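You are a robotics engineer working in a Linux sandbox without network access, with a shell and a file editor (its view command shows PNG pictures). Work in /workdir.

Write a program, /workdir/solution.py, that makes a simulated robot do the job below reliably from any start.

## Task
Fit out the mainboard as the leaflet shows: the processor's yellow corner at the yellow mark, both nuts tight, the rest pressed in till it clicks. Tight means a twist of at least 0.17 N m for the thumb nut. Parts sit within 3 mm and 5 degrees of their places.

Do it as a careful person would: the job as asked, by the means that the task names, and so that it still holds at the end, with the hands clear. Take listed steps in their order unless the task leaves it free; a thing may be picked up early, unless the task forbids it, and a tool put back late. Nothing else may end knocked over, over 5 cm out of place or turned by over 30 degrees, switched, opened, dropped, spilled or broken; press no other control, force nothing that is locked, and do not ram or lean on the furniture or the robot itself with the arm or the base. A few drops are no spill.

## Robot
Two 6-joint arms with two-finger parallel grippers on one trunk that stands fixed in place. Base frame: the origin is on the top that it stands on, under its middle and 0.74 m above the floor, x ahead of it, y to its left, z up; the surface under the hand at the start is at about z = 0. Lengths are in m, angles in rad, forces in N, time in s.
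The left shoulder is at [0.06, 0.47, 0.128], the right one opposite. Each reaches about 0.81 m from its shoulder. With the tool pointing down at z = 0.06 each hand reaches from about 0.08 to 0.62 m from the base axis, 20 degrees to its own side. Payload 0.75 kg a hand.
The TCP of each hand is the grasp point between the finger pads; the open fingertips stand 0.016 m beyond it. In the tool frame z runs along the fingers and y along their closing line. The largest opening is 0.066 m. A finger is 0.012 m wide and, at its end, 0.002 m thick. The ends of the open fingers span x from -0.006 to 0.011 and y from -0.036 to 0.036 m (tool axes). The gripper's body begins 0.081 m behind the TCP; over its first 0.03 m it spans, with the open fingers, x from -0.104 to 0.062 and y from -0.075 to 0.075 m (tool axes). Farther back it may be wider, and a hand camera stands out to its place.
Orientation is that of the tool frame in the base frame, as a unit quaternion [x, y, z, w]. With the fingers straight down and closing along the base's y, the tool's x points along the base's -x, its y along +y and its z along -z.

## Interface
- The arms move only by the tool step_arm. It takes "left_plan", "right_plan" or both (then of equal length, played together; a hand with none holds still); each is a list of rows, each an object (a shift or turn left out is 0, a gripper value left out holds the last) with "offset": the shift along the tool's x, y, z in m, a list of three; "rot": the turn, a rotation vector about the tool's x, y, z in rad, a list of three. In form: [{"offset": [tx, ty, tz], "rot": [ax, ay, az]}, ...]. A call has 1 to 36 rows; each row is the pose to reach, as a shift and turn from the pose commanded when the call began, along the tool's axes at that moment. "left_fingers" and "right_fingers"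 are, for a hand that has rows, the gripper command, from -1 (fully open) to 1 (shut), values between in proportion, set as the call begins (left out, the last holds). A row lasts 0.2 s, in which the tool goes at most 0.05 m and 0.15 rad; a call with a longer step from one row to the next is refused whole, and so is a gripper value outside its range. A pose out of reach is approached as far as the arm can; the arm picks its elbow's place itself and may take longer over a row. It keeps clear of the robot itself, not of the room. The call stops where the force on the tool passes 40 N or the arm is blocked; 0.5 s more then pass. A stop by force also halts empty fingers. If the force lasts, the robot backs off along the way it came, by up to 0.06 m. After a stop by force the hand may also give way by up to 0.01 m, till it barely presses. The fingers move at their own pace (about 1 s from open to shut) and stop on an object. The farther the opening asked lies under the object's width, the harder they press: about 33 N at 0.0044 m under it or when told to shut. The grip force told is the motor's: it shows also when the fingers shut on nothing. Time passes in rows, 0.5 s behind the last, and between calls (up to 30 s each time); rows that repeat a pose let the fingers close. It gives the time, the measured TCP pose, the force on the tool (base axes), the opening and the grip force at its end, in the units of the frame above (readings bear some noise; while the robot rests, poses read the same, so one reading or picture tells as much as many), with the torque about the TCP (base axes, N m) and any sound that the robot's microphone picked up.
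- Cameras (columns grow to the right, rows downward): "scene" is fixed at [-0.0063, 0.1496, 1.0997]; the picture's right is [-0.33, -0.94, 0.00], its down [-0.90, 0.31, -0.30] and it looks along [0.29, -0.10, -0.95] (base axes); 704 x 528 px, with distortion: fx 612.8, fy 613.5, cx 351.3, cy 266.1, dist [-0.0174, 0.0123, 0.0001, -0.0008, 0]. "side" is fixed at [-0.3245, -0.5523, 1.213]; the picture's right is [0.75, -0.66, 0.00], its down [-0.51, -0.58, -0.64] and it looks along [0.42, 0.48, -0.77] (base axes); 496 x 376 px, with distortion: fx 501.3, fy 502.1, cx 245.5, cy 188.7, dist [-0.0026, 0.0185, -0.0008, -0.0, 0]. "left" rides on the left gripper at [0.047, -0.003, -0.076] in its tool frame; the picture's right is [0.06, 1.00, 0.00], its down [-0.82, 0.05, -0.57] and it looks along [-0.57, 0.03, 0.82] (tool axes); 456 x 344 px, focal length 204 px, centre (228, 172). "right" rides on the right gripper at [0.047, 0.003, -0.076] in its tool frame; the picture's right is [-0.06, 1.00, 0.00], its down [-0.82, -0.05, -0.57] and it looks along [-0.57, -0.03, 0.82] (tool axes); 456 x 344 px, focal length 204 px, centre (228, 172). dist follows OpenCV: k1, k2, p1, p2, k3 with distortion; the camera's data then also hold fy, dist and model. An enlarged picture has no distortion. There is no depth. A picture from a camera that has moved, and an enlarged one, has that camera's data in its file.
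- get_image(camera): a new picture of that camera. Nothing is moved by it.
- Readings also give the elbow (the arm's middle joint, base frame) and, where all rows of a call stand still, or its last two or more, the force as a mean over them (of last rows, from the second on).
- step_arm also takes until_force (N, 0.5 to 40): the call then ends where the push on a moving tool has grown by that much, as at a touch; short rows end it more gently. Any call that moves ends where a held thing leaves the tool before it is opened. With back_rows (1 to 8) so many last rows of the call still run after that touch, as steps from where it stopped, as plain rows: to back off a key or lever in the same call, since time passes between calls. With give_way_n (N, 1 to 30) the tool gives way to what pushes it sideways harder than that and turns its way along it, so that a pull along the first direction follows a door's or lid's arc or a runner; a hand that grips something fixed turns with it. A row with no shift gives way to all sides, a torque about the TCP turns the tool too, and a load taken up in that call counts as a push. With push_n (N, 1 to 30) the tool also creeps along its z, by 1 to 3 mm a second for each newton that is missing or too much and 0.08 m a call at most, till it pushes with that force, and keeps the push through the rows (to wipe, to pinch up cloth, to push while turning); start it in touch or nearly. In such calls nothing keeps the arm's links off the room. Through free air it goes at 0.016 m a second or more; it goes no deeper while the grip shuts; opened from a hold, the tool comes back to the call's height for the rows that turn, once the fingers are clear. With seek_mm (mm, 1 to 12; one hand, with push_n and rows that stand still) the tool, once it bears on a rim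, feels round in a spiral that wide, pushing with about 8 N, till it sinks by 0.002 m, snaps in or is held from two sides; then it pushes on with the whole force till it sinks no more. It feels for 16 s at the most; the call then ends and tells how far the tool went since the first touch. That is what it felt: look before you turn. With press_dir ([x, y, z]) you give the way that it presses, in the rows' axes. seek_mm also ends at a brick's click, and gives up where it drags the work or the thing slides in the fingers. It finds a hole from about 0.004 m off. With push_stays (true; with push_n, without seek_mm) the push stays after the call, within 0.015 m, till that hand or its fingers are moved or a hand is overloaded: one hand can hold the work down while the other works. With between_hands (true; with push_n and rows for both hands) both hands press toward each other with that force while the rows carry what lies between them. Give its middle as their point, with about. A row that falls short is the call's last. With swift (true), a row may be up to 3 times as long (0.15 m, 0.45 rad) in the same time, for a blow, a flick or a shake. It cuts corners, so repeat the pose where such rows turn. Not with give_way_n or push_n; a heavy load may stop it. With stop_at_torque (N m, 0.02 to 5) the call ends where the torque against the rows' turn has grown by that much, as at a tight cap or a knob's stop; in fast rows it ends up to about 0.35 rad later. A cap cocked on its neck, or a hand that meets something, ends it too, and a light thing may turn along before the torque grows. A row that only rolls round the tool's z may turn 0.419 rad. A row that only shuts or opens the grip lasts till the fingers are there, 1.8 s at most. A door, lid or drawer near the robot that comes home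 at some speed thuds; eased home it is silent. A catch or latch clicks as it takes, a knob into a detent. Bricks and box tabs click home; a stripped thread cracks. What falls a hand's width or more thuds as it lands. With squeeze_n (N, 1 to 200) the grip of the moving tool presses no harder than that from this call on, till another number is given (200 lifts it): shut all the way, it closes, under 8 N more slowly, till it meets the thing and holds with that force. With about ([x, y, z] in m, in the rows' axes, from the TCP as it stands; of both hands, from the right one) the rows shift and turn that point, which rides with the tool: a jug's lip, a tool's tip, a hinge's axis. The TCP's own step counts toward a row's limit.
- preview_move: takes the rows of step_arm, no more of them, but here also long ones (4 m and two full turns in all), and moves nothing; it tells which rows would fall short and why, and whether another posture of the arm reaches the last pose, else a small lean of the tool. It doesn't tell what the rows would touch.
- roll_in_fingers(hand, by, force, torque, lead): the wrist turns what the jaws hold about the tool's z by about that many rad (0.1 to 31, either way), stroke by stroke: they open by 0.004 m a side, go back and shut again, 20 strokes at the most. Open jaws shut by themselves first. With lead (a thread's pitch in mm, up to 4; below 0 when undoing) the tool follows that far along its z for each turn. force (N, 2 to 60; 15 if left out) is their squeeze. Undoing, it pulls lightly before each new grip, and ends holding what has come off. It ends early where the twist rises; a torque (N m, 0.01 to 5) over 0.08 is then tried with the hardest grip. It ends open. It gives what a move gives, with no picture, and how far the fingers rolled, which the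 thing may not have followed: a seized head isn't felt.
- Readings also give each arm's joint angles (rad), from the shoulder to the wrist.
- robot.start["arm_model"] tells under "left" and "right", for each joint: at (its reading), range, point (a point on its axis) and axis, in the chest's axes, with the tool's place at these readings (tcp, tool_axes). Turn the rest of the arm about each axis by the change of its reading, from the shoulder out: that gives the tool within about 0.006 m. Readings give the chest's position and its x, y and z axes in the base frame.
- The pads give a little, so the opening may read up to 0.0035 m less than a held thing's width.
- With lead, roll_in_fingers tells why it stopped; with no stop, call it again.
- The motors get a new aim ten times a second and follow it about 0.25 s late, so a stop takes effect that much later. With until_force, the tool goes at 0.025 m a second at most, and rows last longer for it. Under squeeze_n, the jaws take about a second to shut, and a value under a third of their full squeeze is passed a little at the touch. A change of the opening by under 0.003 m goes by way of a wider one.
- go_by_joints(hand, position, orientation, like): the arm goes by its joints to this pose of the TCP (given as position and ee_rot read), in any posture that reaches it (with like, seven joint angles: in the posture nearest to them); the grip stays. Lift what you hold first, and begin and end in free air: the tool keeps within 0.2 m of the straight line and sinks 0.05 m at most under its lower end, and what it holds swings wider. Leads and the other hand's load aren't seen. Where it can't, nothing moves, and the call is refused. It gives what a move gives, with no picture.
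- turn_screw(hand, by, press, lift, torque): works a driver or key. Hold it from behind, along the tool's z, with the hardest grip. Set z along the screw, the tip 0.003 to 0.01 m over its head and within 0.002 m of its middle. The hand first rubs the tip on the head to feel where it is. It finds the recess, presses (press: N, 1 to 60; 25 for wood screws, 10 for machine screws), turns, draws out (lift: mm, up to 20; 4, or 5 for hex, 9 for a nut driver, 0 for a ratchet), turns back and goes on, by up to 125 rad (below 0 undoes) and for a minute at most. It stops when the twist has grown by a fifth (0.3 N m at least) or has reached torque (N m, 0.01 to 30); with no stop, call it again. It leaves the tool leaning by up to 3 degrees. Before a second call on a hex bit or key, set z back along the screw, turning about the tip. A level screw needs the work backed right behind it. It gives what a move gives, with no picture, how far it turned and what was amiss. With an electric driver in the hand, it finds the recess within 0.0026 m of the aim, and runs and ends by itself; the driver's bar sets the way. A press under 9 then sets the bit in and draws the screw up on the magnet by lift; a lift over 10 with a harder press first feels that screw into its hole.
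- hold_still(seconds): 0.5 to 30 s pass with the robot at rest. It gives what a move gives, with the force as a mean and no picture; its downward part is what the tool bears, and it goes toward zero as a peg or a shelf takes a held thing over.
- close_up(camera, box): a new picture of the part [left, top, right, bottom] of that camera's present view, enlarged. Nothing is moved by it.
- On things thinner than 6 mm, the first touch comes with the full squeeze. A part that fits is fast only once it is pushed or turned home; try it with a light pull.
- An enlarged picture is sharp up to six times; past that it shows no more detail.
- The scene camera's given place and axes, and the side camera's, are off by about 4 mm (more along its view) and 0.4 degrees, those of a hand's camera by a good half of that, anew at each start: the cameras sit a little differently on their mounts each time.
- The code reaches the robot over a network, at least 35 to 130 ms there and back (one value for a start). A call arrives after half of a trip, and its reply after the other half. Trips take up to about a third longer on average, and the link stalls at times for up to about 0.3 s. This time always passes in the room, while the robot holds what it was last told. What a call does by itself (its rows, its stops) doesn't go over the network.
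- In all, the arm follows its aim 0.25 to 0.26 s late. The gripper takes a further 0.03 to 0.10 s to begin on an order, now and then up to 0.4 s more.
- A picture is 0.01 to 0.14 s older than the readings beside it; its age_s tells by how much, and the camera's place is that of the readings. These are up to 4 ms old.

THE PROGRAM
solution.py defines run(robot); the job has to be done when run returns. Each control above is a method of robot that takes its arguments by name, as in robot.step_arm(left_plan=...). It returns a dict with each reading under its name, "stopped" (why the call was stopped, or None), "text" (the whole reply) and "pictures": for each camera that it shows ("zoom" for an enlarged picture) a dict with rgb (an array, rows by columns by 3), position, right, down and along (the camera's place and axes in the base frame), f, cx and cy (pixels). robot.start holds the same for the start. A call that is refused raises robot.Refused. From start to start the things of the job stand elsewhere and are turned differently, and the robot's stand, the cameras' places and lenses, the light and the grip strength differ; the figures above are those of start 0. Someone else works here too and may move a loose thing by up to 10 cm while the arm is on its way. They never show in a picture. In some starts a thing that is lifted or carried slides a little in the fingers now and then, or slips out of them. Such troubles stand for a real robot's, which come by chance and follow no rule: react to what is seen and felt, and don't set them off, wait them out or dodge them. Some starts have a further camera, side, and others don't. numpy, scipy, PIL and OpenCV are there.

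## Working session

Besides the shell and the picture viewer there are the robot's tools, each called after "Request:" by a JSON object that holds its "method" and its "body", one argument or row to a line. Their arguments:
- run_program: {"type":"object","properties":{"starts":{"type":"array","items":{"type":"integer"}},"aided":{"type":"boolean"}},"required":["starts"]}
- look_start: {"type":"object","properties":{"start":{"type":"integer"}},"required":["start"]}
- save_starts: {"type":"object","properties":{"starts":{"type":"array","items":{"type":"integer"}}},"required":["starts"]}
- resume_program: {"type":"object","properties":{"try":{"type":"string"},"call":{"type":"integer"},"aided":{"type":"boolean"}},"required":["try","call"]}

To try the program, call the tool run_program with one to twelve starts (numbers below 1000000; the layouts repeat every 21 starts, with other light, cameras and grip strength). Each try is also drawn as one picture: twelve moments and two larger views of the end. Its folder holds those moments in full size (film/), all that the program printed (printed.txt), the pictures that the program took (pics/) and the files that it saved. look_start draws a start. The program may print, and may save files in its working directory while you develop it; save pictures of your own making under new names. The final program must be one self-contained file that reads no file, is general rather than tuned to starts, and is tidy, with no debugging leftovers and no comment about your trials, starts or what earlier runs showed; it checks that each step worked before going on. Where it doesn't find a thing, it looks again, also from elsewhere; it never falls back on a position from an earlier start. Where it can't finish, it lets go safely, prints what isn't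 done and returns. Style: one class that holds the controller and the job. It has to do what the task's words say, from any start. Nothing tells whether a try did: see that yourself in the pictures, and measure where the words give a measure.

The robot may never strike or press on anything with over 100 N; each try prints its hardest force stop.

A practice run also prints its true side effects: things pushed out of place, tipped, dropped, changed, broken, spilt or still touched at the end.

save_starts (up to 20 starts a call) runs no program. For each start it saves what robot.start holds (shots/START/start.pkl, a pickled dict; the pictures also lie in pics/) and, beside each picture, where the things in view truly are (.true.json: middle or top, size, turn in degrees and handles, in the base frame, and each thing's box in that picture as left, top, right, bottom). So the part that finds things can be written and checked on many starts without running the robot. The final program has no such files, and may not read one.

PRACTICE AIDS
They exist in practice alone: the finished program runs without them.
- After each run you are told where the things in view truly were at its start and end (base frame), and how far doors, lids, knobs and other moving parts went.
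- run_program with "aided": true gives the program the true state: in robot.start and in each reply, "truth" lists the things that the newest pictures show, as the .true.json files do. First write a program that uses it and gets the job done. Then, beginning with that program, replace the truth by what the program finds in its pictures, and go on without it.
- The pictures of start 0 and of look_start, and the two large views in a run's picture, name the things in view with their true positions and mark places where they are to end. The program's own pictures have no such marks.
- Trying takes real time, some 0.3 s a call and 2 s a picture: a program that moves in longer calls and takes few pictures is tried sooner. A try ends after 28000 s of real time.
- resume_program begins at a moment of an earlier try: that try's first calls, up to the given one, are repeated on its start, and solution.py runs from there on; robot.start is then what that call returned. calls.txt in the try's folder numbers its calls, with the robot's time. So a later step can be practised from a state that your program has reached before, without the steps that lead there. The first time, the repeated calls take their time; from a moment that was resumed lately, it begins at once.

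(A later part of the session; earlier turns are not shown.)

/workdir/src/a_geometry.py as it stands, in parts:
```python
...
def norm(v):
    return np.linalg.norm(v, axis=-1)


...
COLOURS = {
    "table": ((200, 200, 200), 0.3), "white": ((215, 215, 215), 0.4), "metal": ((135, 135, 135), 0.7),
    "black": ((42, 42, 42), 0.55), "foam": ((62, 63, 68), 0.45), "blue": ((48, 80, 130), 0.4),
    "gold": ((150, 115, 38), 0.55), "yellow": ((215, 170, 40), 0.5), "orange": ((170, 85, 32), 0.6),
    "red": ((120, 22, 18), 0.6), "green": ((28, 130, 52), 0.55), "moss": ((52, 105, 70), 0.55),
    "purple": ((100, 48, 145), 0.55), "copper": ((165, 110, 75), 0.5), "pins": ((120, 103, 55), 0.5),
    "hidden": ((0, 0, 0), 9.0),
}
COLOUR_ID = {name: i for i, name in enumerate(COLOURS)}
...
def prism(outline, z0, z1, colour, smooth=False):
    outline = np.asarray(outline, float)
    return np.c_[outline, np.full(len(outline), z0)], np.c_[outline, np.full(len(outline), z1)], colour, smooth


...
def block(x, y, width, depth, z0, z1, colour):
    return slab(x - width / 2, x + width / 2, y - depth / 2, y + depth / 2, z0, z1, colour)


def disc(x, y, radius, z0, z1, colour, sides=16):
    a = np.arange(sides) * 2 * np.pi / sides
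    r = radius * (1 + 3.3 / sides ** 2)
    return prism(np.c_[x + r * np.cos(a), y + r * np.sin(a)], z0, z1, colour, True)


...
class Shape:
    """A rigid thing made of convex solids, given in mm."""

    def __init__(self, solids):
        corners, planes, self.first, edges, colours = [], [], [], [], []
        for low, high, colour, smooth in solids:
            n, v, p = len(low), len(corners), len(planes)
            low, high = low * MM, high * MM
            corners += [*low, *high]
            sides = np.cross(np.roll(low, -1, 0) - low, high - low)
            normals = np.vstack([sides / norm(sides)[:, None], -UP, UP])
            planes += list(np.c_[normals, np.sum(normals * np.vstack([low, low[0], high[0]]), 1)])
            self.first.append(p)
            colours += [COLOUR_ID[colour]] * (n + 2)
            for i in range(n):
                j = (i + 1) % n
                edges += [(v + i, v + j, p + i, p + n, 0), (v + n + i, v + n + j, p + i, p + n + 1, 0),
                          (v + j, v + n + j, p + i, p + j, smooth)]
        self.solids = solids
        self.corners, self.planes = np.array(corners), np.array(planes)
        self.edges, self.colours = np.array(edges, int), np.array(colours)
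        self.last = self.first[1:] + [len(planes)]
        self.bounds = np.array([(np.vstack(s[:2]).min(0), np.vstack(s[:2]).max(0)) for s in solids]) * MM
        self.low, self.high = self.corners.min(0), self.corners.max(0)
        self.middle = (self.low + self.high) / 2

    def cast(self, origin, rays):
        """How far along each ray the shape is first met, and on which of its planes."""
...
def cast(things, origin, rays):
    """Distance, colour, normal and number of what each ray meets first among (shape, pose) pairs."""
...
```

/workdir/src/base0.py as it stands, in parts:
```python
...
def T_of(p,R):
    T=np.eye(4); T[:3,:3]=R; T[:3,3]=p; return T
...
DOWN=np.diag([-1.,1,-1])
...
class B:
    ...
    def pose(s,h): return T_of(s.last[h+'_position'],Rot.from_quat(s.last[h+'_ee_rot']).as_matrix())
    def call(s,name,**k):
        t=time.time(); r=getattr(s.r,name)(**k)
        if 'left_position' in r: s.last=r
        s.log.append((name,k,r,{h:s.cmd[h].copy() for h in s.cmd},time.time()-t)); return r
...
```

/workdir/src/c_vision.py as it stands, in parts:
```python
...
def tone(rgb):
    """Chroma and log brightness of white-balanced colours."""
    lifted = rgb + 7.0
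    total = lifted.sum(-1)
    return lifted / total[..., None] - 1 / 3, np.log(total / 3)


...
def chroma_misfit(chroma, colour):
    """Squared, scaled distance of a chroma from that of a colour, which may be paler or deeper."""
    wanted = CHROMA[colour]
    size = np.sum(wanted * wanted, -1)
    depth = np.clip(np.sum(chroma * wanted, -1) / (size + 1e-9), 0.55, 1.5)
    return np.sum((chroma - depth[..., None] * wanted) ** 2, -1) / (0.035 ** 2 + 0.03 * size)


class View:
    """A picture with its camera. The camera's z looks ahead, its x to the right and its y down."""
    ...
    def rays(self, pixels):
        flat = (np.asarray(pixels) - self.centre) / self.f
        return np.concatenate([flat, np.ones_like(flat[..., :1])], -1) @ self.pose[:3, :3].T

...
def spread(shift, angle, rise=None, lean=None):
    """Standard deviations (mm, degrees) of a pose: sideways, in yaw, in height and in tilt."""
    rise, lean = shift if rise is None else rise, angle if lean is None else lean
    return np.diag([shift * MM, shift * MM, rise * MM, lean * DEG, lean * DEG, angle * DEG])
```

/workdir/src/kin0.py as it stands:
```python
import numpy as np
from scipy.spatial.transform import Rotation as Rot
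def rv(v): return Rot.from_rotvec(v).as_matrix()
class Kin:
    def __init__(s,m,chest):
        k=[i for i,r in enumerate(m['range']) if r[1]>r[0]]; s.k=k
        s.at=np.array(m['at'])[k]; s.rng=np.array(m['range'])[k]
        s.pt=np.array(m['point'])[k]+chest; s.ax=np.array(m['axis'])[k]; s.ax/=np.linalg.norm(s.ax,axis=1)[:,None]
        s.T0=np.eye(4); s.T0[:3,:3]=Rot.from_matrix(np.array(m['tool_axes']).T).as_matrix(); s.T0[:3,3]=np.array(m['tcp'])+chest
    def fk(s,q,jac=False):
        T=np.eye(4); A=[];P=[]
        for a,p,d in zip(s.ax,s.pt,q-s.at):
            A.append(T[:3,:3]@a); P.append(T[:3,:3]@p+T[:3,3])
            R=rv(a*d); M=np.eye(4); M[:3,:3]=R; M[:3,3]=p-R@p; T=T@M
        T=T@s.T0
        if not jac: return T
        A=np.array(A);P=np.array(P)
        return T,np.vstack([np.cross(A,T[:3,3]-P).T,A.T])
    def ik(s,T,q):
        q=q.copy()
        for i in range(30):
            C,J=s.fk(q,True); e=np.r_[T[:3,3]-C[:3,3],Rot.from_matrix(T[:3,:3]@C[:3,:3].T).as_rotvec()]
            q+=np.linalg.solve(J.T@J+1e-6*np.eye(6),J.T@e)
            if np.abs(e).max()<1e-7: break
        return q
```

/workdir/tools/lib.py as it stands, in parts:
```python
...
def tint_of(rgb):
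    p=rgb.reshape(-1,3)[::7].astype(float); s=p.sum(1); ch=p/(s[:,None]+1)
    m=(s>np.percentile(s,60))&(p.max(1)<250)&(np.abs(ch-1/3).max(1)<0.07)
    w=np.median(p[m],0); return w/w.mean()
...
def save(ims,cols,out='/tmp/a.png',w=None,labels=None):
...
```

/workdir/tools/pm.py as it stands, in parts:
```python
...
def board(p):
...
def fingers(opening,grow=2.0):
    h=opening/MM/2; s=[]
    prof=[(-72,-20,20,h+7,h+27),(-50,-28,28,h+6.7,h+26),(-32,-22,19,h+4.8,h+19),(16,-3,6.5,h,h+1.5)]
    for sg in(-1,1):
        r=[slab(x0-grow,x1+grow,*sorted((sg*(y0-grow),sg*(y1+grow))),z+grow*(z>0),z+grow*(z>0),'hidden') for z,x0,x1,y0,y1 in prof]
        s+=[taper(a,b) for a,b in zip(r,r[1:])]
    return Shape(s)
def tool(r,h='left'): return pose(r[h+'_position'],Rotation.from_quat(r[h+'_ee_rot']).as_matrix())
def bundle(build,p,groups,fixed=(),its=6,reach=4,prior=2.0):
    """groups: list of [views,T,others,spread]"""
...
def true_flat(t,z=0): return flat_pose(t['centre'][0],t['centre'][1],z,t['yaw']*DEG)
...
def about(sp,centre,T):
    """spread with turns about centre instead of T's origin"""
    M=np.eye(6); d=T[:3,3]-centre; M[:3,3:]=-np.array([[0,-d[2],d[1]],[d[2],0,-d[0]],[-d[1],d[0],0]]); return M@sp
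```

View /tmp/a.png

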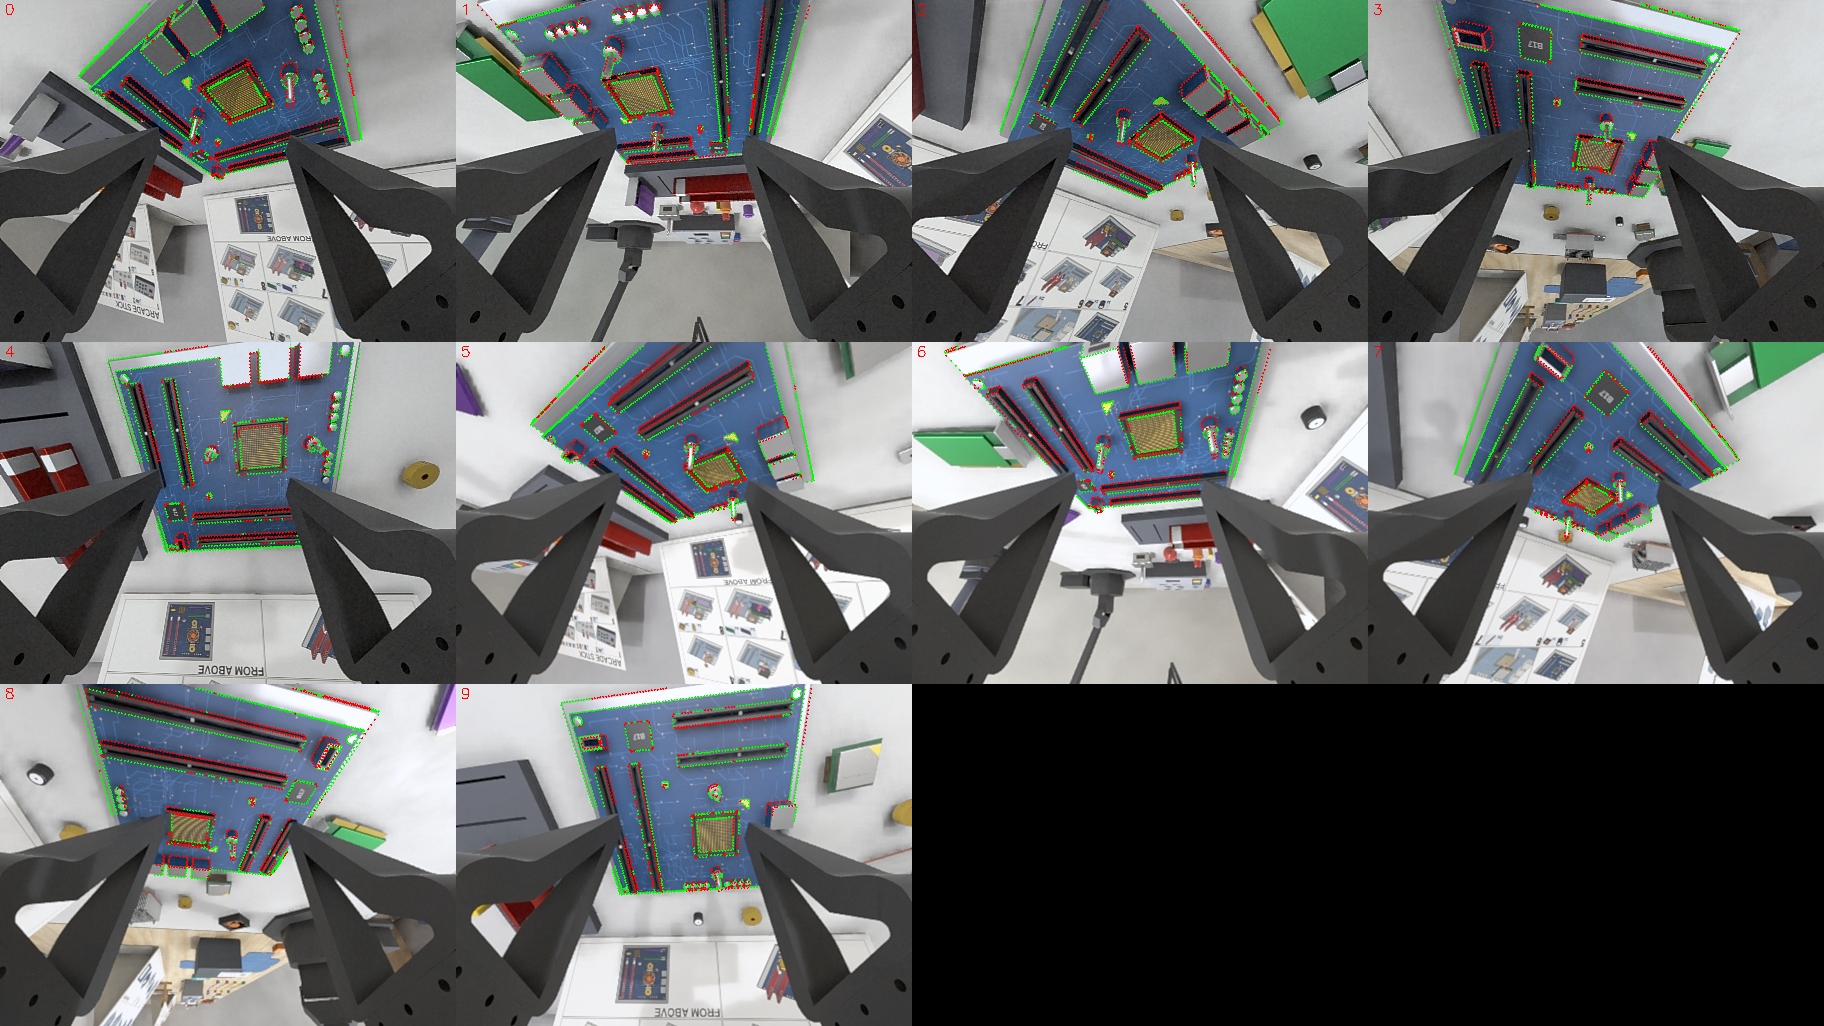

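```bash
cd /workdir/tools; cat > /tmp/b4.py <<'E'
import sys; sys.path.insert(0,'/workdir/tools')
from pm import *
p,G=pickle.load(open('/tmp/G2.pkl','rb')); H=pickle.load(open('/tmp/H.pkl','rb'))
p=bundle(board,p,G+H,its=5,reach=4,fixed=('bt',))
pickle.dump((p,G,H),open('/tmp/G3.pkl','wb'))
ims=[]
for g in (H[0],H[3],H[8]):
    ims+=[cv2.resize((255*(np.clip(v.rgb,0,255)/255.)**.6).astype(np.uint8),None,fx=1,fy=1) for v in g[0]]
save(ims,4,'/tmp/a.png')
E
python3 /tmp/b4.py
```

```text
scores [0.57 0.49 0.51 0.55 0.58 0.48 0.66 0.51 0.54 0.45 0.53 0.49 0.56 0.57 0.63 0.47 0.52 0.56 0.6  0.6 ]
pz=3.48, bz=15.91, sc=84.09, sr=3.09, sz=17.06, px=-80.09, py=32.08, pp=27.05, pw=19.62, pd=20.48, ph=31.77, cy=81.22, cx=-21.99, cp=7.49, cq=11.53, cr=2.72, ch=21.83, ux=-22.02, uy=22.05, so=44.13, si=40.16, sf=18.85, sh=21.71, sg=17.90, gw=34.89, tx=-54.06, ty=-9.95, tl=9.15, ss=43.05, lr=5.26, lh=26.94, tr=2.42, r1=45.04, r2=75.09, ry=18.03, rl=135.70, rw=8.62, rh=22.86, ri=3.00?, k1=-48.00, k2=-76.04, kx=-36.05, kl=87.67, kw=8.68, kh=22.83, hx=37.06, hy=-69.05, hw=19.80, hh=17.73, bx=73.05, by=-68.06, bw=16.67, bd=9.26, bh=29.04, bi=1.07, ex=20.99, ey=-30.02, ew=4.75, eh=18.36, er=1.05, ep=22.99, rk=8.00?, kk=-7.00?, kz=20.00?
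```

View /tmp/a.png

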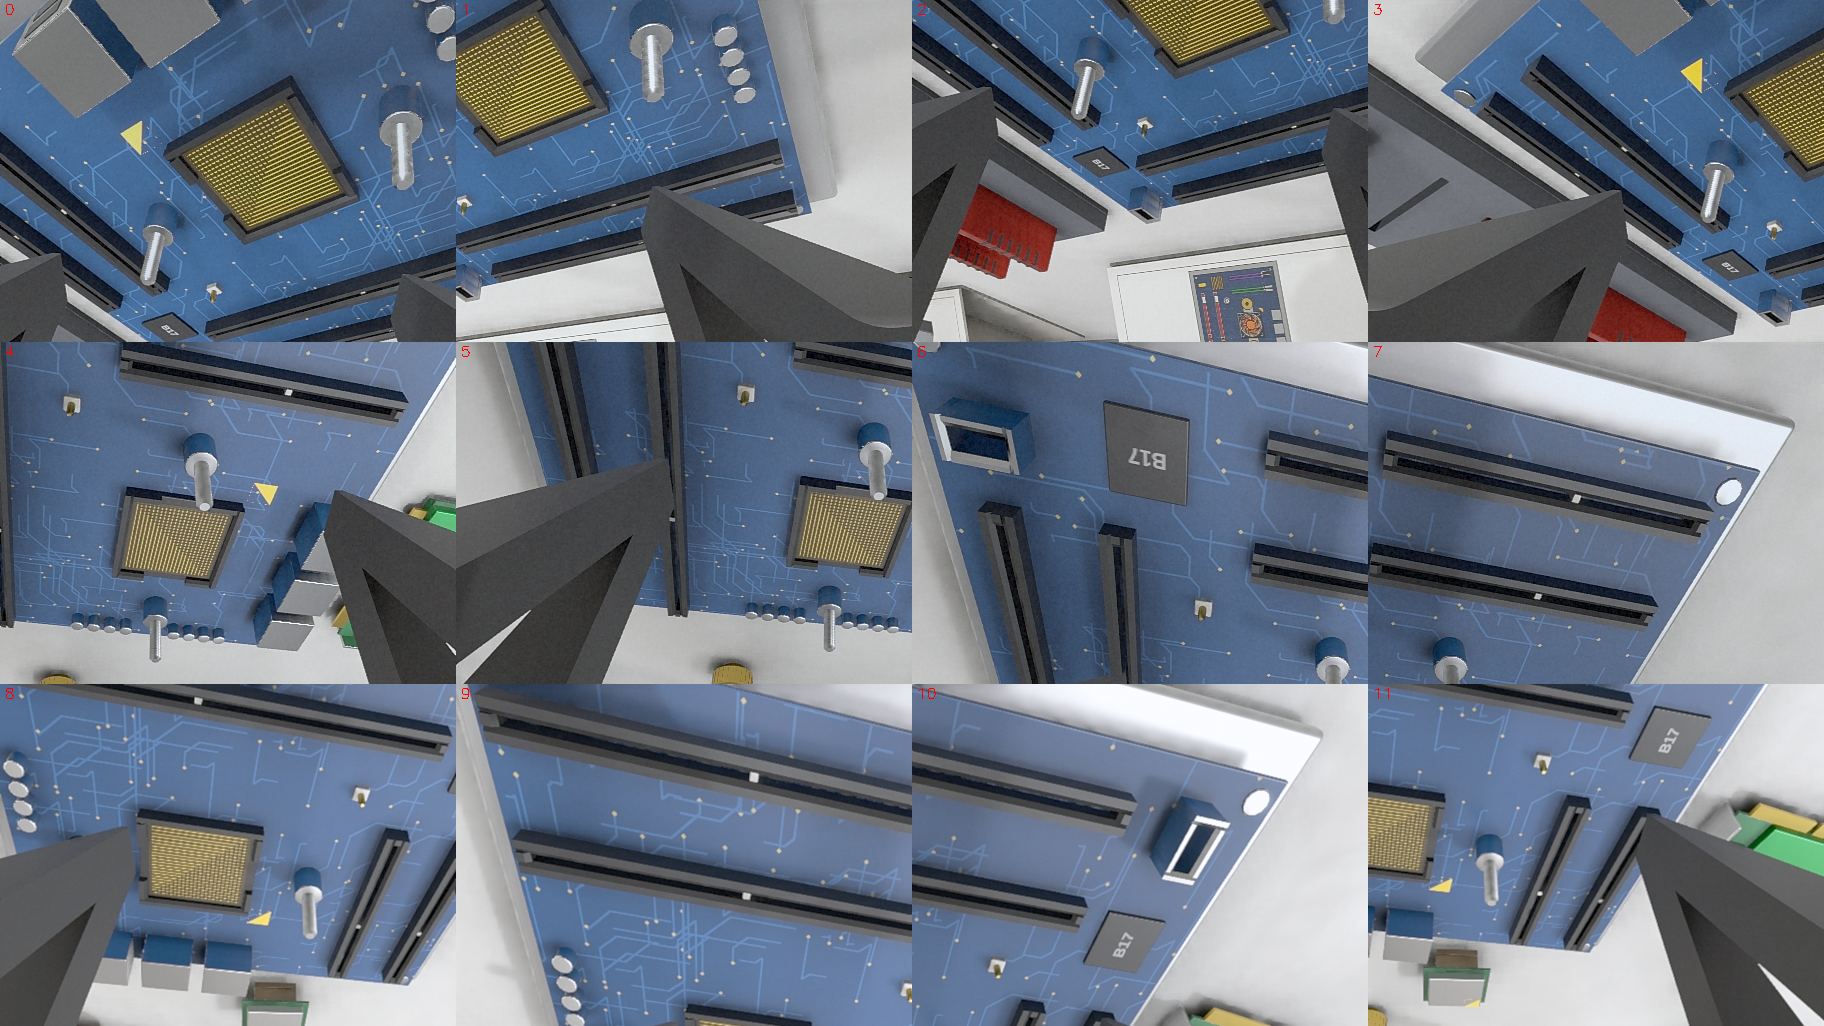

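```bash
cd /workdir
cat src/base0.py src/kin0.py > solution.py; cat >> solution.py <<'E'
def proj(p,X):
    d=np.array(X)-p['position']; z=d@p['along']
    return np.stack([p['cx']+p['f']*(d@p['right'])/z,p['cy']+p['f']*(d@p['down'])/z],-1)
def run(robot):
    b=B(robot); b.show=lambda h:None; shots=[]
    t=[t for t in robot.start['truth']['things'] if t['name'].startswith('mainboard t')][0] if isinstance(robot.start['truth'],dict) else [t for t in robot.start['truth'] if t['name'].startswith('mainboard t')][0]
    c=np.array([*t['centre'][:2],0.016]); rnd=np.random.RandomState(1)
    pts=c+np.array([[x,y,0] for x in(-.07,0,.07) for y in(-.07,0,.07)])
    for h,N in(('left',45),('right',22)):
        K=Kin(robot.start['arm_model'][h],np.array(robot.start['chest position']))
        p=robot.start['pictures'][h]; W=b.pose(h); Cm=np.linalg.inv(W)@T_of(p['position'],np.array([p['right'],p['down'],p['along']]).T)
        sg=1 if h=='left' else -1; Ts=[]
        for k in range(3000):
            P=np.array([rnd.uniform(.15,.45),rnd.uniform(-.1,.45),rnd.uniform(.11,.25)]) if h=='left' else np.array([rnd.uniform(.15,.42),rnd.uniform(-.15,.15),rnd.uniform(.12,.25)])
            az=np.arctan2(P[1]-.47*sg,P[0]-.06); yaw=az+rnd.uniform(-2.6,2.6)
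            tl=rnd.uniform(-.5,.5,2); R0=rv([0,0,az])
            T=T_of(P,rv(R0@[tl[0],tl[1]-.1,0])@rv([0,0,yaw])@DOWN); C=T@Cm
            u=(pts-C[:3,3])@C[:3,:3]; px=204*u[:,:2]/u[:,2:]
            if ((u[:,2]>0)&(abs(px[:,0])<215)&(px[:,1]>-165)&(px[:,1]<10)).sum()<6 or np.linalg.norm(c-C[:3,3])>.33: continue
            q=K.ik(T,np.array([az,0.1,1.4,0,1.5,az-yaw]))
            if np.abs(K.fk(q)-T).max()>1e-4 or (q<K.rng[:,0]+.1).any() or (q>K.rng[:,1]-.1).any() or abs(q[3])>1.2 or q[4]<.4: continue
            if np.linalg.norm(P-T[:3,2]*.2-[.06,.47*sg,.128])>.58: continue
            Ts.append(q)
            if len(Ts)==N: break
        q=np.array(b.last[h+'_joint angles'])[K.k]
        def go(q0,q1):
            n=int(np.ceil(abs(q1-q0).max()/.07))+1; qs=[q0+(q1-q0)*i/n for i in range(1,n+1)]+[q1]*3
            for i in range(0,len(qs),34):
                rows=[]
                for x in qs[i:i+34]:
                    D=np.linalg.inv(b.cmd[h])@K.fk(x); rows.append({'offset':list(D[:3,3]),'rot':list(Rot.from_matrix(D[:3,:3]).as_rotvec())})
                b.call('step_arm',**{h+'_plan':rows},swift=True); b.cmd[h]=K.fk(x)
        q0=q.copy()
        while Ts:
            i=int(np.argmin([abs(x-q).max() for x in Ts])); q1=Ts.pop(i); prev=np.array(b.last[h+'_joint angles'])
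            go(q,q1); q=q1
            pic=robot.get_image(camera=h)['pictures'][h]
            u=np.clip(proj(pic,c),[114,86],[342,110])
            z=robot.close_up(camera=h,box=[u[0]-114,u[1]-86,u[0]+114,u[1]+86])['pictures']['zoom']
            shots.append(dict(h=h,pics=[pic,z],r={k:v for k,v in b.last.items() if k.startswith(h)},prev=prev,q=q))
        go(q,q0)
    st={k:v for k,v in robot.start.items()}
    pickle.dump((st,t,shots),open('shots.pkl','wb')); print(len(shots))
E
```

```text
(no output)
```

Request:
{"method": "run_program", "body": {
  "starts": [3,12,0,7],
  "aided": true
}}

```text
start 3: the program ran to its end; ended at 200 s after 204 calls; force stops 0; side effects: none; picture: runs/010_start3/film.png
truly, at the start (base frame, m): mainboard test rig middle [0.33, 0.17, 0.026], turned -90.0 degrees; processor middle [0.302, 0.313, 0.017], turned -83.0 degrees; processor cooler middle [0.422, 0.39, 0.021], turned -162.0 degrees; thumb nut middle [0.476, 0.238, 0.008], turned 64.0 degrees; thumb nut middle [0.349, 0.382, 0.008], turned -25.0 degrees; cooler fan middle [0.242, 0.461, 0.008], turned -138.0 degrees; memory module middle [0.41, -0.007, 0.028], turned -88.0 degrees; memory module middle [0.411, -0.047, 0.028], turned -88.0 degrees; network card middle [0.167, 0.196, 0.006], turned 171.0 degrees; sound card middle [0.152, 0.03, 0.006], turned 33.0 degrees; chip heat sink middle [0.134, 0.302, 0.008], turned 111.0 degrees; boot stick middle [0.413, -0.083, 0.029], turned -88.0 degrees; beeper middle [0.48, 0.167, 0.007], turned 155.0 degrees; card holder middle [0.381, -0.038, 0.008], turned -88.0 degrees; ball top middle [0.33, -0.175, 0.016], turned -90.0 degrees; small orange button middle [0.395, -0.185, 0.015],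 turned -90.0 degrees
truly, at the end (base frame, m): mainboard test rig middle [0.33, 0.17, 0.026], turned -90.0 degrees; processor middle [0.302, 0.313, 0.017], turned -83.0 degrees; processor cooler middle [0.422, 0.39, 0.021], turned -162.0 degrees; thumb nut middle [0.476, 0.238, 0.008], turned 64.0 degrees; thumb nut middle [0.349, 0.382, 0.008], turned -25.0 degrees; cooler fan middle [0.242, 0.461, 0.008], turned -138.0 degrees; memory module middle [0.41, -0.007, 0.028], turned -88.0 degrees; memory module middle [0.411, -0.047, 0.028], turned -88.0 degrees; network card middle [0.167, 0.196, 0.006], turned 171.0 degrees; sound card middle [0.152, 0.03, 0.006], turned 33.0 degrees; chip heat sink middle [0.134, 0.302, 0.008], turned 111.0 degrees; boot stick middle [0.413, -0.083, 0.029], turned -88.0 degrees; beeper middle [0.48, 0.167, 0.007], turned 155.0 degrees; card holder middle [0.381, -0.038, 0.008], turned -88.0 degrees; ball top middle [0.33, -0.175, 0.016], turned -90.0 degrees; small orange button middle [0.395, -0.185, 0.015], turned -90.0 degrees
67

start 12: the program ran to its end; ended at 235 s after 206 calls; force stops 0; side effects: none; picture: runs/010_start12/film.png
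truly, at the start (base frame, m): mainboard test rig middle [0.347, 0.144, 0.026], turned 2.0 degrees; processor middle [0.186, 0.354, 0.017], turned -63.0 degrees; processor cooler middle [0.298, 0.417, 0.021], turned -86.0 degrees; thumb nut middle [0.36, 0.319, 0.008], turned 170.0 degrees; thumb nut middle [0.458, 0.347, 0.008], turned 109.0 degrees; cooler fan middle [0.45, 0.473, 0.008], turned -121.0 degrees; memory module middle [0.378, -0.014, 0.028], turned -88.0 degrees; memory module middle [0.379, -0.053, 0.028], turned -88.0 degrees; network card middle [0.197, 0.183, 0.006], turned -90.0 degrees; sound card middle [0.249, -0.047, 0.038], turned -88.0 degrees; chip heat sink middle [0.269, 0.497, 0.008], turned 0.0 degrees; boot stick middle [0.38, -0.089, 0.029], turned -88.0 degrees; beeper middle [0.243, 0.33, 0.007], turned -40.0 degrees; arcade stick case middle [0.33, -0.44, 0.026], turned -90.0 degrees; leaflet middle [0.629, -0.44, 0.133], turned -90.0 degrees; shaft sleeve middle [0.395, -0.25, 0.016], turned -90.0 degrees
truly, at the end (base frame, m): mainboard test rig middle [0.347, 0.144, 0.026], turned 2.0 degrees; processor middle [0.186, 0.354, 0.017], turned -63.0 degrees; processor cooler middle [0.298, 0.417, 0.021], turned -86.0 degrees; thumb nut middle [0.36, 0.319, 0.008], turned 170.0 degrees; thumb nut middle [0.458, 0.347, 0.008], turned 109.0 degrees; cooler fan middle [0.45, 0.473, 0.008], turned -121.0 degrees; memory module middle [0.378, -0.014, 0.028], turned -88.0 degrees; memory module middle [0.379, -0.053, 0.028], turned -88.0 degrees; network card middle [0.197, 0.183, 0.006], turned -90.0 degrees; sound card middle [0.249, -0.047, 0.038], turned -88.0 degrees; chip heat sink middle [0.269, 0.497, 0.008], turned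 0.0 degrees; boot stick middle [0.38, -0.089, 0.029], turned -88.0 degrees; beeper middle [0.243, 0.33, 0.007], turned -40.0 degrees; arcade stick case middle [0.33, -0.44, 0.026], turned -90.0 degrees; leaflet middle [0.629, -0.44, 0.133], turned -90.0 degrees; shaft sleeve middle [0.395, -0.25, 0.016], turned -90.0 degrees
67

start 0: the program ran to its end; ended at 201 s after 203 calls; force stops 0; side effects: none; picture: runs/010_start0/film.png
truly, at the start (base frame, m): mainboard test rig middle [0.294, 0.184, 0.026], turned -88.0 degrees; processor middle [0.292, 0.332, 0.017], turned -93.0 degrees; processor cooler middle [0.211, 0.444, 0.021], turned -27.0 degrees; thumb nut middle [0.429, 0.348, 0.008], turned 150.0 degrees; thumb nut middle [0.441, 0.222, 0.008], turned -19.0 degrees; cooler fan middle [0.077, 0.227, 0.008], turned -102.0 degrees; memory module middle [0.375, -0.025, 0.028], turned -98.0 degrees; memory module middle [0.369, -0.064, 0.028], turned -98.0 degrees; network card middle [0.11, -0.067, 0.006], turned -9.0 degrees; sound card middle [0.336, 0.05, 0.01], turned -10.0 degrees; chip heat sink middle [0.381, 0.411, 0.008], turned -124.0 degrees; boot stick middle [0.364, -0.1, 0.029], turned -98.0 degrees; beeper middle [0.209, 0.362, 0.007], turned 166.0 degrees; arcade stick case middle [0.28, -0.44, 0.026], turned -90.0 degrees; leaflet middle [0.579, -0.44, 0.133], turned -90.0 degrees; shaft sleeve middle [0.345, -0.25, 0.016], turned -90.0 degrees
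truly, at the end (base frame, m): mainboard test rig middle [0.294, 0.184, 0.026], turned -88.0 degrees; processor middle [0.292, 0.332, 0.017], turned -93.0 degrees; processor cooler middle [0.211, 0.444, 0.021], turned -27.0 degrees; thumb nut middle [0.429, 0.348, 0.008], turned 150.0 degrees; thumb nut middle [0.441, 0.222, 0.008], turned -19.0 degrees; cooler fan middle [0.077, 0.227, 0.008], turned -102.0 degrees; memory module middle [0.375, -0.025, 0.028], turned -98.0 degrees; memory module middle [0.369, -0.064, 0.028], turned -98.0 degrees; network card middle [0.11, -0.067, 0.006], turned -9.0 degrees; sound card middle [0.336, 0.05, 0.01], turned -10.0 degrees; chip heat sink middle [0.381, 0.411, 0.008], turned -124.0 degrees; boot stick middle [0.364, -0.1, 0.029], turned -98.0 degrees; beeper middle [0.209, 0.362, 0.007], turned 166.0 degrees; leaflet middle [0.579, -0.44, 0.133], turned -90.0 degrees; arcade stick case middle [0.28, -0.44, 0.026], turned -90.0 degrees; shaft sleeve middle [0.345, -0.25, 0.016], turned -90.0 degrees
67

start 7: the program ran to its end; ended at 211 s after 205 calls; force stops 0; side effects: none; picture: runs/010_start7/film.png
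truly, at the start (base frame, m): mainboard test rig middle [0.33, 0.17, 0.026], turned -90.0 degrees; processor middle [0.303, 0.368, 0.017], turned -126.0 degrees; processor cooler middle [0.137, 0.108, 0.021], turned 42.0 degrees; thumb nut middle [0.383, 0.35, 0.008], turned -132.0 degrees; thumb nut middle [0.293, 0.428, 0.008], turned 119.0 degrees; cooler fan middle [0.497, 0.454, 0.008], turned -167.0 degrees; memory module middle [0.412, -0.016, 0.028], turned -91.0 degrees; memory module middle [0.411, -0.056, 0.028], turned -91.0 degrees; network card middle [0.222, -0.09, 0.006], turned -120.0 degrees; sound card middle [0.461, 0.095, 0.011], turned -80.0 degrees; chip heat sink middle [0.174, 0.339, 0.008], turned 6.0 degrees; boot stick middle [0.41, -0.092, 0.029], turned -91.0 degrees; beeper middle [0.474, 0.179, 0.007], turned -134.0 degrees; card holder middle [0.381, -0.045, 0.008], turned -91.0 degrees; ball top middle [0.33, -0.175, 0.016], turned -90.0 degrees; small orange button middle [0.395, -0.185, 0.015], turned -90.0 degrees
truly, at the end (base frame, m): mainboard test rig middle [0.33, 0.17, 0.026], turned -90.0 degrees; processor middle [0.303, 0.368, 0.017], turned -126.0 degrees; processor cooler middle [0.137, 0.108, 0.021], turned 42.0 degrees; thumb nut middle [0.383, 0.35, 0.008], turned -132.0 degrees; thumb nut middle [0.293, 0.428, 0.008], turned 119.0 degrees; cooler fan middle [0.497, 0.454, 0.008], turned -167.0 degrees; memory module middle [0.412, -0.016, 0.028], turned -91.0 degrees; memory module middle [0.411, -0.056, 0.028], turned -91.0 degrees; network card middle [0.222, -0.09, 0.006], turned -120.0 degrees; sound card middle [0.461, 0.095, 0.011], turned -80.0 degrees; chip heat sink middle [0.174, 0.339, 0.008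], turned 6.0 degrees; boot stick middle [0.41, -0.092, 0.029], turned -91.0 degrees; beeper middle [0.474, 0.179, 0.007], turned -134.0 degrees; card holder middle [0.381, -0.045, 0.008], turned -91.0 degrees; ball top middle [0.33, -0.175, 0.016], turned -90.0 degrees; small orange button middle [0.395, -0.185, 0.015], turned -90.0 degrees
67
```

```bash
cd /workdir; python3 - <<'E'
s=open('src/a_geometry.py').read()
s=s.replace('''            colours += [COLOUR_ID[colour]] * (n + 2)
''','''            top, _, side = colour.partition("/")
            colours += [COLOUR_ID[side or top]] * (n + 1) + [COLOUR_ID[top]]
''')
s=s.replace('''    """A rigid thing made of convex solids, given in mm."""''','''    """A rigid thing made of convex solids, given in mm. A colour "a/b" is a on top and b on the sides."""''')
s=s.replace('''    "hidden": (''','''    "navy": ((26, 30, 44), 0.55), "mirror": ((34, 54, 88), 0.55), "slate": ((68, 68, 70), 0.5),
    "hidden": (''')
open('src/a_geometry.py','w').write(s)
E
cat >> tools/pm.py <<'E'
def board(p):
    g=type('g',(),p); z=g.bz; s=[block(0,0,200,200,0,g.pz,'white/metal'),block(0,0,180,180,z-g.bt,z,'blue')]
    s+=[disc(a*g.sc,b*g.sc,g.sr,z,g.sz,'metal') for a in(-1,1) for b in(-1,1)]
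    s+=[block(g.px,g.py+k*g.pp,g.pw,g.pd,z,g.ph,'metal/mirror') for k in(-1,0,1)]
    s+=[disc(g.cx+a*(g.cq+k*g.cp),g.cy,g.cr,z,g.ch,'metal/mirror',8) for a in(-1,1) for k in range(4)]
    s+=[block(g.ux,g.uy,g.so,g.so,z,g.sf,'slate/navy'),block(g.ux,g.uy,g.gw,g.gw,g.sf,g.sf+.1,'pins')]
    w=(g.so-g.si)/2; m=(g.so+g.si)/4
    for a in(-1,1):
        s+=[block(g.ux+a*m,g.uy,w,g.so,g.sf,g.sh,'slate/navy')]
        s+=[block(g.ux+b*(g.so+g.sg)/4,g.uy+a*m,(g.so-g.sg)/2,w,g.sf,g.sh,'slate/navy') for b in(-1,1)]
        s+=[disc(g.ux,g.uy+a*g.ss,g.lr,z,g.lh,'metal/mirror'),disc(g.ux,g.uy+a*g.ss,g.tr,g.lh,g.th,'metal')]
    s+=[prism([(g.tx,g.ty),(g.tx+g.tl,g.ty),(g.tx,g.ty+g.tl)],z,z+.1,'yellow')]
    for x in(g.r1,g.r2): s+=[block(x,g.ry,g.rw,g.rl,z,g.rh,'slate/navy')]
    for y in(g.k1,g.k2): s+=[block(g.kx,y,g.kl,g.kw,z,g.kh,'slate/navy')]
    s+=[block(g.hx,g.hy,g.hw,g.hw,z,g.hh,'slate/navy'),block(g.bx,g.by,g.bw,g.bd,z,g.bh,'metal/mirror'),block(g.bx,g.by,g.bw-2*g.bi,g.bd-2*g.bi,g.bh,g.bh+.05,'navy')]
    s+=[block(g.ex,g.ey,g.ew,g.ew,z,g.eh,'white/metal'),disc(g.ex,g.ey,g.er,g.eh,g.ep,'gold',8)]
    return Shape(s)
def colours(shape,groups,step=3):
    acc={}
    for views,T,others,_ in groups:
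        for v in views:
            px=np.stack(np.meshgrid(np.arange(2,v.size[0]-2,step),np.arange(2,v.size[1]-2,step)),-1).reshape(-1,2)+.5
            far,c,n,k=cast([(shape,T),*others],v.pose[:3,3],v.rays(px)); rgb=v.rgb[px[:,1].astype(int),px[:,0].astype(int)]
            white=np.percentile(rgb[k<0].mean(1),70) if (k<0).sum()>200 else None
            if not white: continue
            for i in np.unique(c[k==0]):
                m=(c==i)&(k==0)
                if m.sum()>8: acc.setdefault(i,[]).append(np.median(rgb[m],0)*200/white)
    for i,a in acc.items():
        a=np.array(a); ch,b=tone(a); print('%-7s'%list(COLOURS)[i],np.median(a,0).round(),'n',len(a),'stray %.2f'%b.std(),'misfit',np.percentile(chroma_misfit(ch,i),[50,90]))
E
cd tools; cat > /tmp/b4.py <<'E'
import sys; sys.path.insert(0,'/workdir/tools')
from pm import *
p,G,H=pickle.load(open('/tmp/G3.pkl','rb')); p['th']=50
p=bundle(board,p,G+H,its=4,reach=4,fixed=('bt',))
pickle.dump((p,G,H),open('/tmp/G4.pkl','wb'))
colours(board(p),G); print(); colours(board(p),H)
E
python3 /tmp/b4.py
```

```text
scores [0.75 0.73 0.69 0.8  0.8  0.7  0.85 0.77 0.78 0.55 0.77 0.74 0.81 0.88 0.84 0.75 0.79 0.82 0.89 0.84]
pz=3.62, bz=16.05, sc=84.10, sr=3.10, sz=17.09, px=-80.07, py=32.10, pp=27.03, pw=19.76, pd=20.81, ph=31.57, cy=81.19, cx=-22.00, cp=7.50, cq=11.52, cr=2.84, ch=21.56, ux=-22.02, uy=22.06, so=44.18, si=40.14, sf=18.81, sh=21.68, sg=17.90, gw=34.91, tx=-54.06, ty=-9.95, tl=9.18, ss=43.05, lr=5.36, lh=26.62, tr=2.41, r1=45.06, r2=75.09, ry=18.05, rl=135.74, rw=8.67, rh=22.88, ri=3.00?, k1=-47.99, k2=-76.03, kx=-36.04, kl=87.74, kw=8.70, kh=22.88, hx=37.03, hy=-69.05, hw=19.79, hh=17.77, bx=73.07, by=-68.05, bw=16.75, bd=9.35, bh=28.99, bi=1.14, ex=21.00, ey=-30.02, ew=4.78, eh=18.34, er=1.03, ep=23.17,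 rk=8.00?, kk=-7.00?, kz=20.00?, th=49.07
white   [128. 128. 131.] n 40 stray 0.47 misfit [0.15 0.62]
metal   [124. 124. 125.] n 40 stray 0.31 misfit [0.04 0.22]
blue    [ 45.  70. 112.] n 40 stray 0.11 misfit [0.02 0.05]
yellow  [253. 208.  58.] n 26 stray 0.05 misfit [0.03 0.07]
pins    [92. 77. 45.] n 39 stray 0.12 misfit [0.04 0.09]
navy    [15. 18. 25.] n 40 stray 0.33 misfit [0.08 0.24]
mirror  [29. 48. 78.] n 40 stray 0.13 misfit [0.01 0.16]
slate   [45. 46. 47.] n 40 stray 0.20 misfit [0.02 0.18]
gold    [68. 63. 31.] n 10 stray 0.20 misfit [0.23 0.62]

white   [145. 145. 148.] n 35 stray 0.28 misfit [0.07 0.26]
metal   [122. 121. 125.] n 38 stray 0.28 misfit [0.07 0.35]
blue    [ 42.  69. 109.] n 39 stray 0.18 misfit [0.01 0.03]
yellow  [243. 217.  72.] n 20 stray 0.27 misfit [0.11 0.22]
pins    [99. 82. 42.] n 31 stray 0.25 misfit [0.03 0.4 ]
navy    [12. 16. 24.] n 39 stray 0.24 misfit [0.14 0.39]
mirror  [23. 42. 73.] n 38 stray 0.22 misfit [0.04 0.12]
slate   [43. 43. 45.] n 39 stray 0.18 misfit [0.04 0.15]
gold    [70. 60. 36.] n 18 stray 0.19 misfit [0.13 0.69]
```

```bash
cd /workdir; python3 - <<'E'
s=open('src/a_geometry.py').read()
s=s.replace('''"navy": ((26, 30, 44), 0.55), "mirror": ((34, 54, 88), 0.55), "slate": ((68, 68, 70), 0.5),''','''"navy": ((14, 17, 25), 0.55), "mirror": ((27, 46, 76), 0.5),''')
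s=s.replace('"blue": ((48, 80, 130), 0.4)','"blue": ((44, 70, 111), 0.35)').replace('"black": ((42, 42, 42), 0.55)','"black": ((44, 44, 45), 0.5)')
s=s.replace('"white": ((215, 215, 215), 0.4), "metal": ((135, 135, 135), 0.7)','"white": ((190, 190, 190), 0.5), "metal": ((125, 125, 125), 0.65)')
s=s.replace('"yellow": ((215, 170, 40), 0.5)','"yellow": ((225, 185, 52), 0.5)').replace('"pins": ((120, 103, 55), 0.5)','"pins": ((96, 80, 44), 0.5)')
open('src/a_geometry.py','w').write(s)
s=open('tools/pm.py').read().replace('slate','black'); open('tools/pm.py','w').write(s)
E
cat > src/b_models.py <<'E'


# ---------------------------------------------------------------- the kit (mm)

SIDES = (-1, 1)


def board_solids():
    """The board on its rig; x and y run as on the leaflet's view from above."""
    solids = [block(0, 0, 200, 200, 0, 3.6, "white/metal"), block(0, 0, 180, 180, 14.4, 16, "blue"),
              block(-22, 22, 44.1, 44.1, 16, 18.8, "black/navy"), block(-22, 22, 34.9, 34.9, 18.8, 18.9, "pins"),
              prism([(-54, -10), (-44.9, -10), (-54, -0.9)], 16, 16.1, "yellow"),
              block(37, -69, 19.8, 19.8, 16, 17.8, "black/navy"),
              block(73, -68, 16.7, 9.3, 16, 29, "metal/mirror"), block(73, -68, 14.4, 7, 29, 29.05, "navy"),
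              block(21, -30, 4.8, 4.8, 16, 18.3, "white/metal"), disc(21, -30, 1, 18.3, 23.2, "gold", 6)]
    solids += [block(-80, y, 19.8, 20.8, 16, 31.6, "metal/mirror") for y in (5, 32, 59)]
    solids += [block(x, 18, 8.7, 135.7, 16, 22.9, "black/navy") for x in (45, 75)]
    solids += [block(-36, y, 87.7, 8.7, 16, 22.9, "black/navy") for y in (-48, -76)]
    for a in SIDES:
        solids += [disc(84 * a, 84 * b, 3.1, 16, 17.1, "metal", 12) for b in SIDES]
        solids += [disc(-22 + a * (11.5 + 7.5 * k), 81.1, 2.85, 16, 21.6, "metal/mirror", 8) for k in range(4)]
        solids += [block(-22 + 21.05 * a, 22, 2, 44.1, 18.8, 21.7, "black/navy")]
        solids += [block(-22 + 15.5 * b, 22 + 21.05 * a, 13.1, 2, 18.8, 21.7, "black/navy") for b in SIDES]
        solids += [disc(-22, 22 + 43 * a, 5.4, 16, 26.6, "metal/mirror"),
                   disc(-22, 22 + 43 * a, 2.4, 26.6, 49.1, "metal", 12)]
    return solids


BOARD = Shape(board_solids())
E
cd tools; cat > /tmp/c1.py <<'E'
import sys; sys.path.insert(0,'/workdir/tools')
from pm import *
for st in map(int,sys.argv[1:]):
    start,t,S=pickle.load(open(f'/workdir/runs/010_start{st}/shots.pkl','rb')); T=true_flat(t); out=[]
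    tint={h:tint_of(start['pictures'][h]['rgb']) for h in('left','right')}; t0=time.time()
    for s in S:
        h=s['h']; W=tool(s['r'],h); oth=[(fingers(s['r'][h+'_opening']),W)]; V=[View(p,tint[h]) for p in s['pics']]
        f=Fit(V[:1],BOARD,T,about(spread(7,3),W[:3,3],T),oth,tries=2000)
        f2=Fit(V,BOARD,f.pose,about(spread(1.5,.7),W[:3,3],T),oth,tries=100)
        out.append(dict(h=h,r=s['r'],prev=s['prev'],q=s['q'],cam=V[0].pose,seen=f2.pose,cov=f2.covariance,score=f2.score,count=f2.count))
    print(st,time.time()-t0,np.array([o['score'] for o in out]))
    pickle.dump((start['arm_model'],start['chest position'],T,out),open(f'/tmp/cal{st}.pkl','wb'))
E
export OMP_NUM_THREADS=1; python3 /tmp/c1.py 3 12 & python3 /tmp/c1.py 0 7; wait
```

```text
0 23.970065355300903 [0.71 0.68 0.61 0.63 0.57 0.55 0.54 0.55 0.67 0.67 0.65 0.65 0.68 0.67 0.68 0.76 0.71 0.73 0.69 0.74 0.74 0.71 0.73 0.67 0.68 0.65 0.69 0.74 0.72 0.69 0.7  0.7  0.76 0.78 0.67 0.66 0.65 0.62 0.67
 0.65 0.35 0.55 0.56 0.58 0.65 0.69 0.73 0.7  0.68 0.75 0.72 0.67 0.69 0.71 0.69 0.66 0.7  0.76 0.71 0.74 0.74 0.79 0.73 0.79 0.74 0.68 0.7 ]
7 23.88379454612732 [0.71 0.64 0.62 0.65 0.63 0.62 0.63 0.69 0.75 0.76 0.78 0.8  0.69 0.68 0.77 0.77 0.77 0.72 0.77 0.73 0.72 0.73 0.74 0.66 0.7  0.69 0.63 0.69 0.75 0.77 0.69 0.68 0.6  0.63 0.59 0.58 0.52 0.68 0.71
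 0.67 0.68 0.61 0.69 0.64 0.43 0.74 0.72 0.69 0.76 0.75 0.74 0.72 0.73 0.65 0.6  0.7  0.73 0.67 0.73 0.71 0.65 0.69 0.1  0.72 0.68 0.76 0.73]
3 25.575379371643066 [0.72 0.68 0.67 0.66 0.68 0.67 0.79 0.74 0.72 0.72 0.74 0.77 0.77 0.79 0.74 0.71 0.71 0.69 0.69 0.69 0.79 0.76 0.8  0.81 0.69 0.74 0.77 0.64 0.65 0.67 0.71 0.7  0.68 0.62 0.61 0.59 0.66 0.74 0.7
 0.7  0.62 0.68 0.64 0.5  0.74 0.78 0.73 0.74 0.78 0.77 0.76 0.77 0.75 0.62 0.69 0.69 0.68 0.78 0.72 0.76 0.73 0.73 0.72 0.72 0.7  0.68 0.76]
12 24.26313328742981 [0.75 0.69 0.81 0.75 0.75 0.77 0.75 0.8  0.76 0.71 0.74 0.7  0.71 0.77 0.76 0.8  0.72 0.64 0.69 0.69 0.74 0.74 0.72 0.66 0.7  0.73 0.71 0.69 0.58 0.58 0.67 0.66 0.55 0.66 0.66 0.69 0.67 0.69 0.75
 0.6  0.54 0.71 0.66 0.7  0.77 0.68 0.68 0.71 0.63 0.68 0.6  0.72 0.72 0.7  0.73 0.67 0.77 0.63 0.61 0.62 0.77 0.72 0.7  0.72 0.65 0.7  0.66]
```

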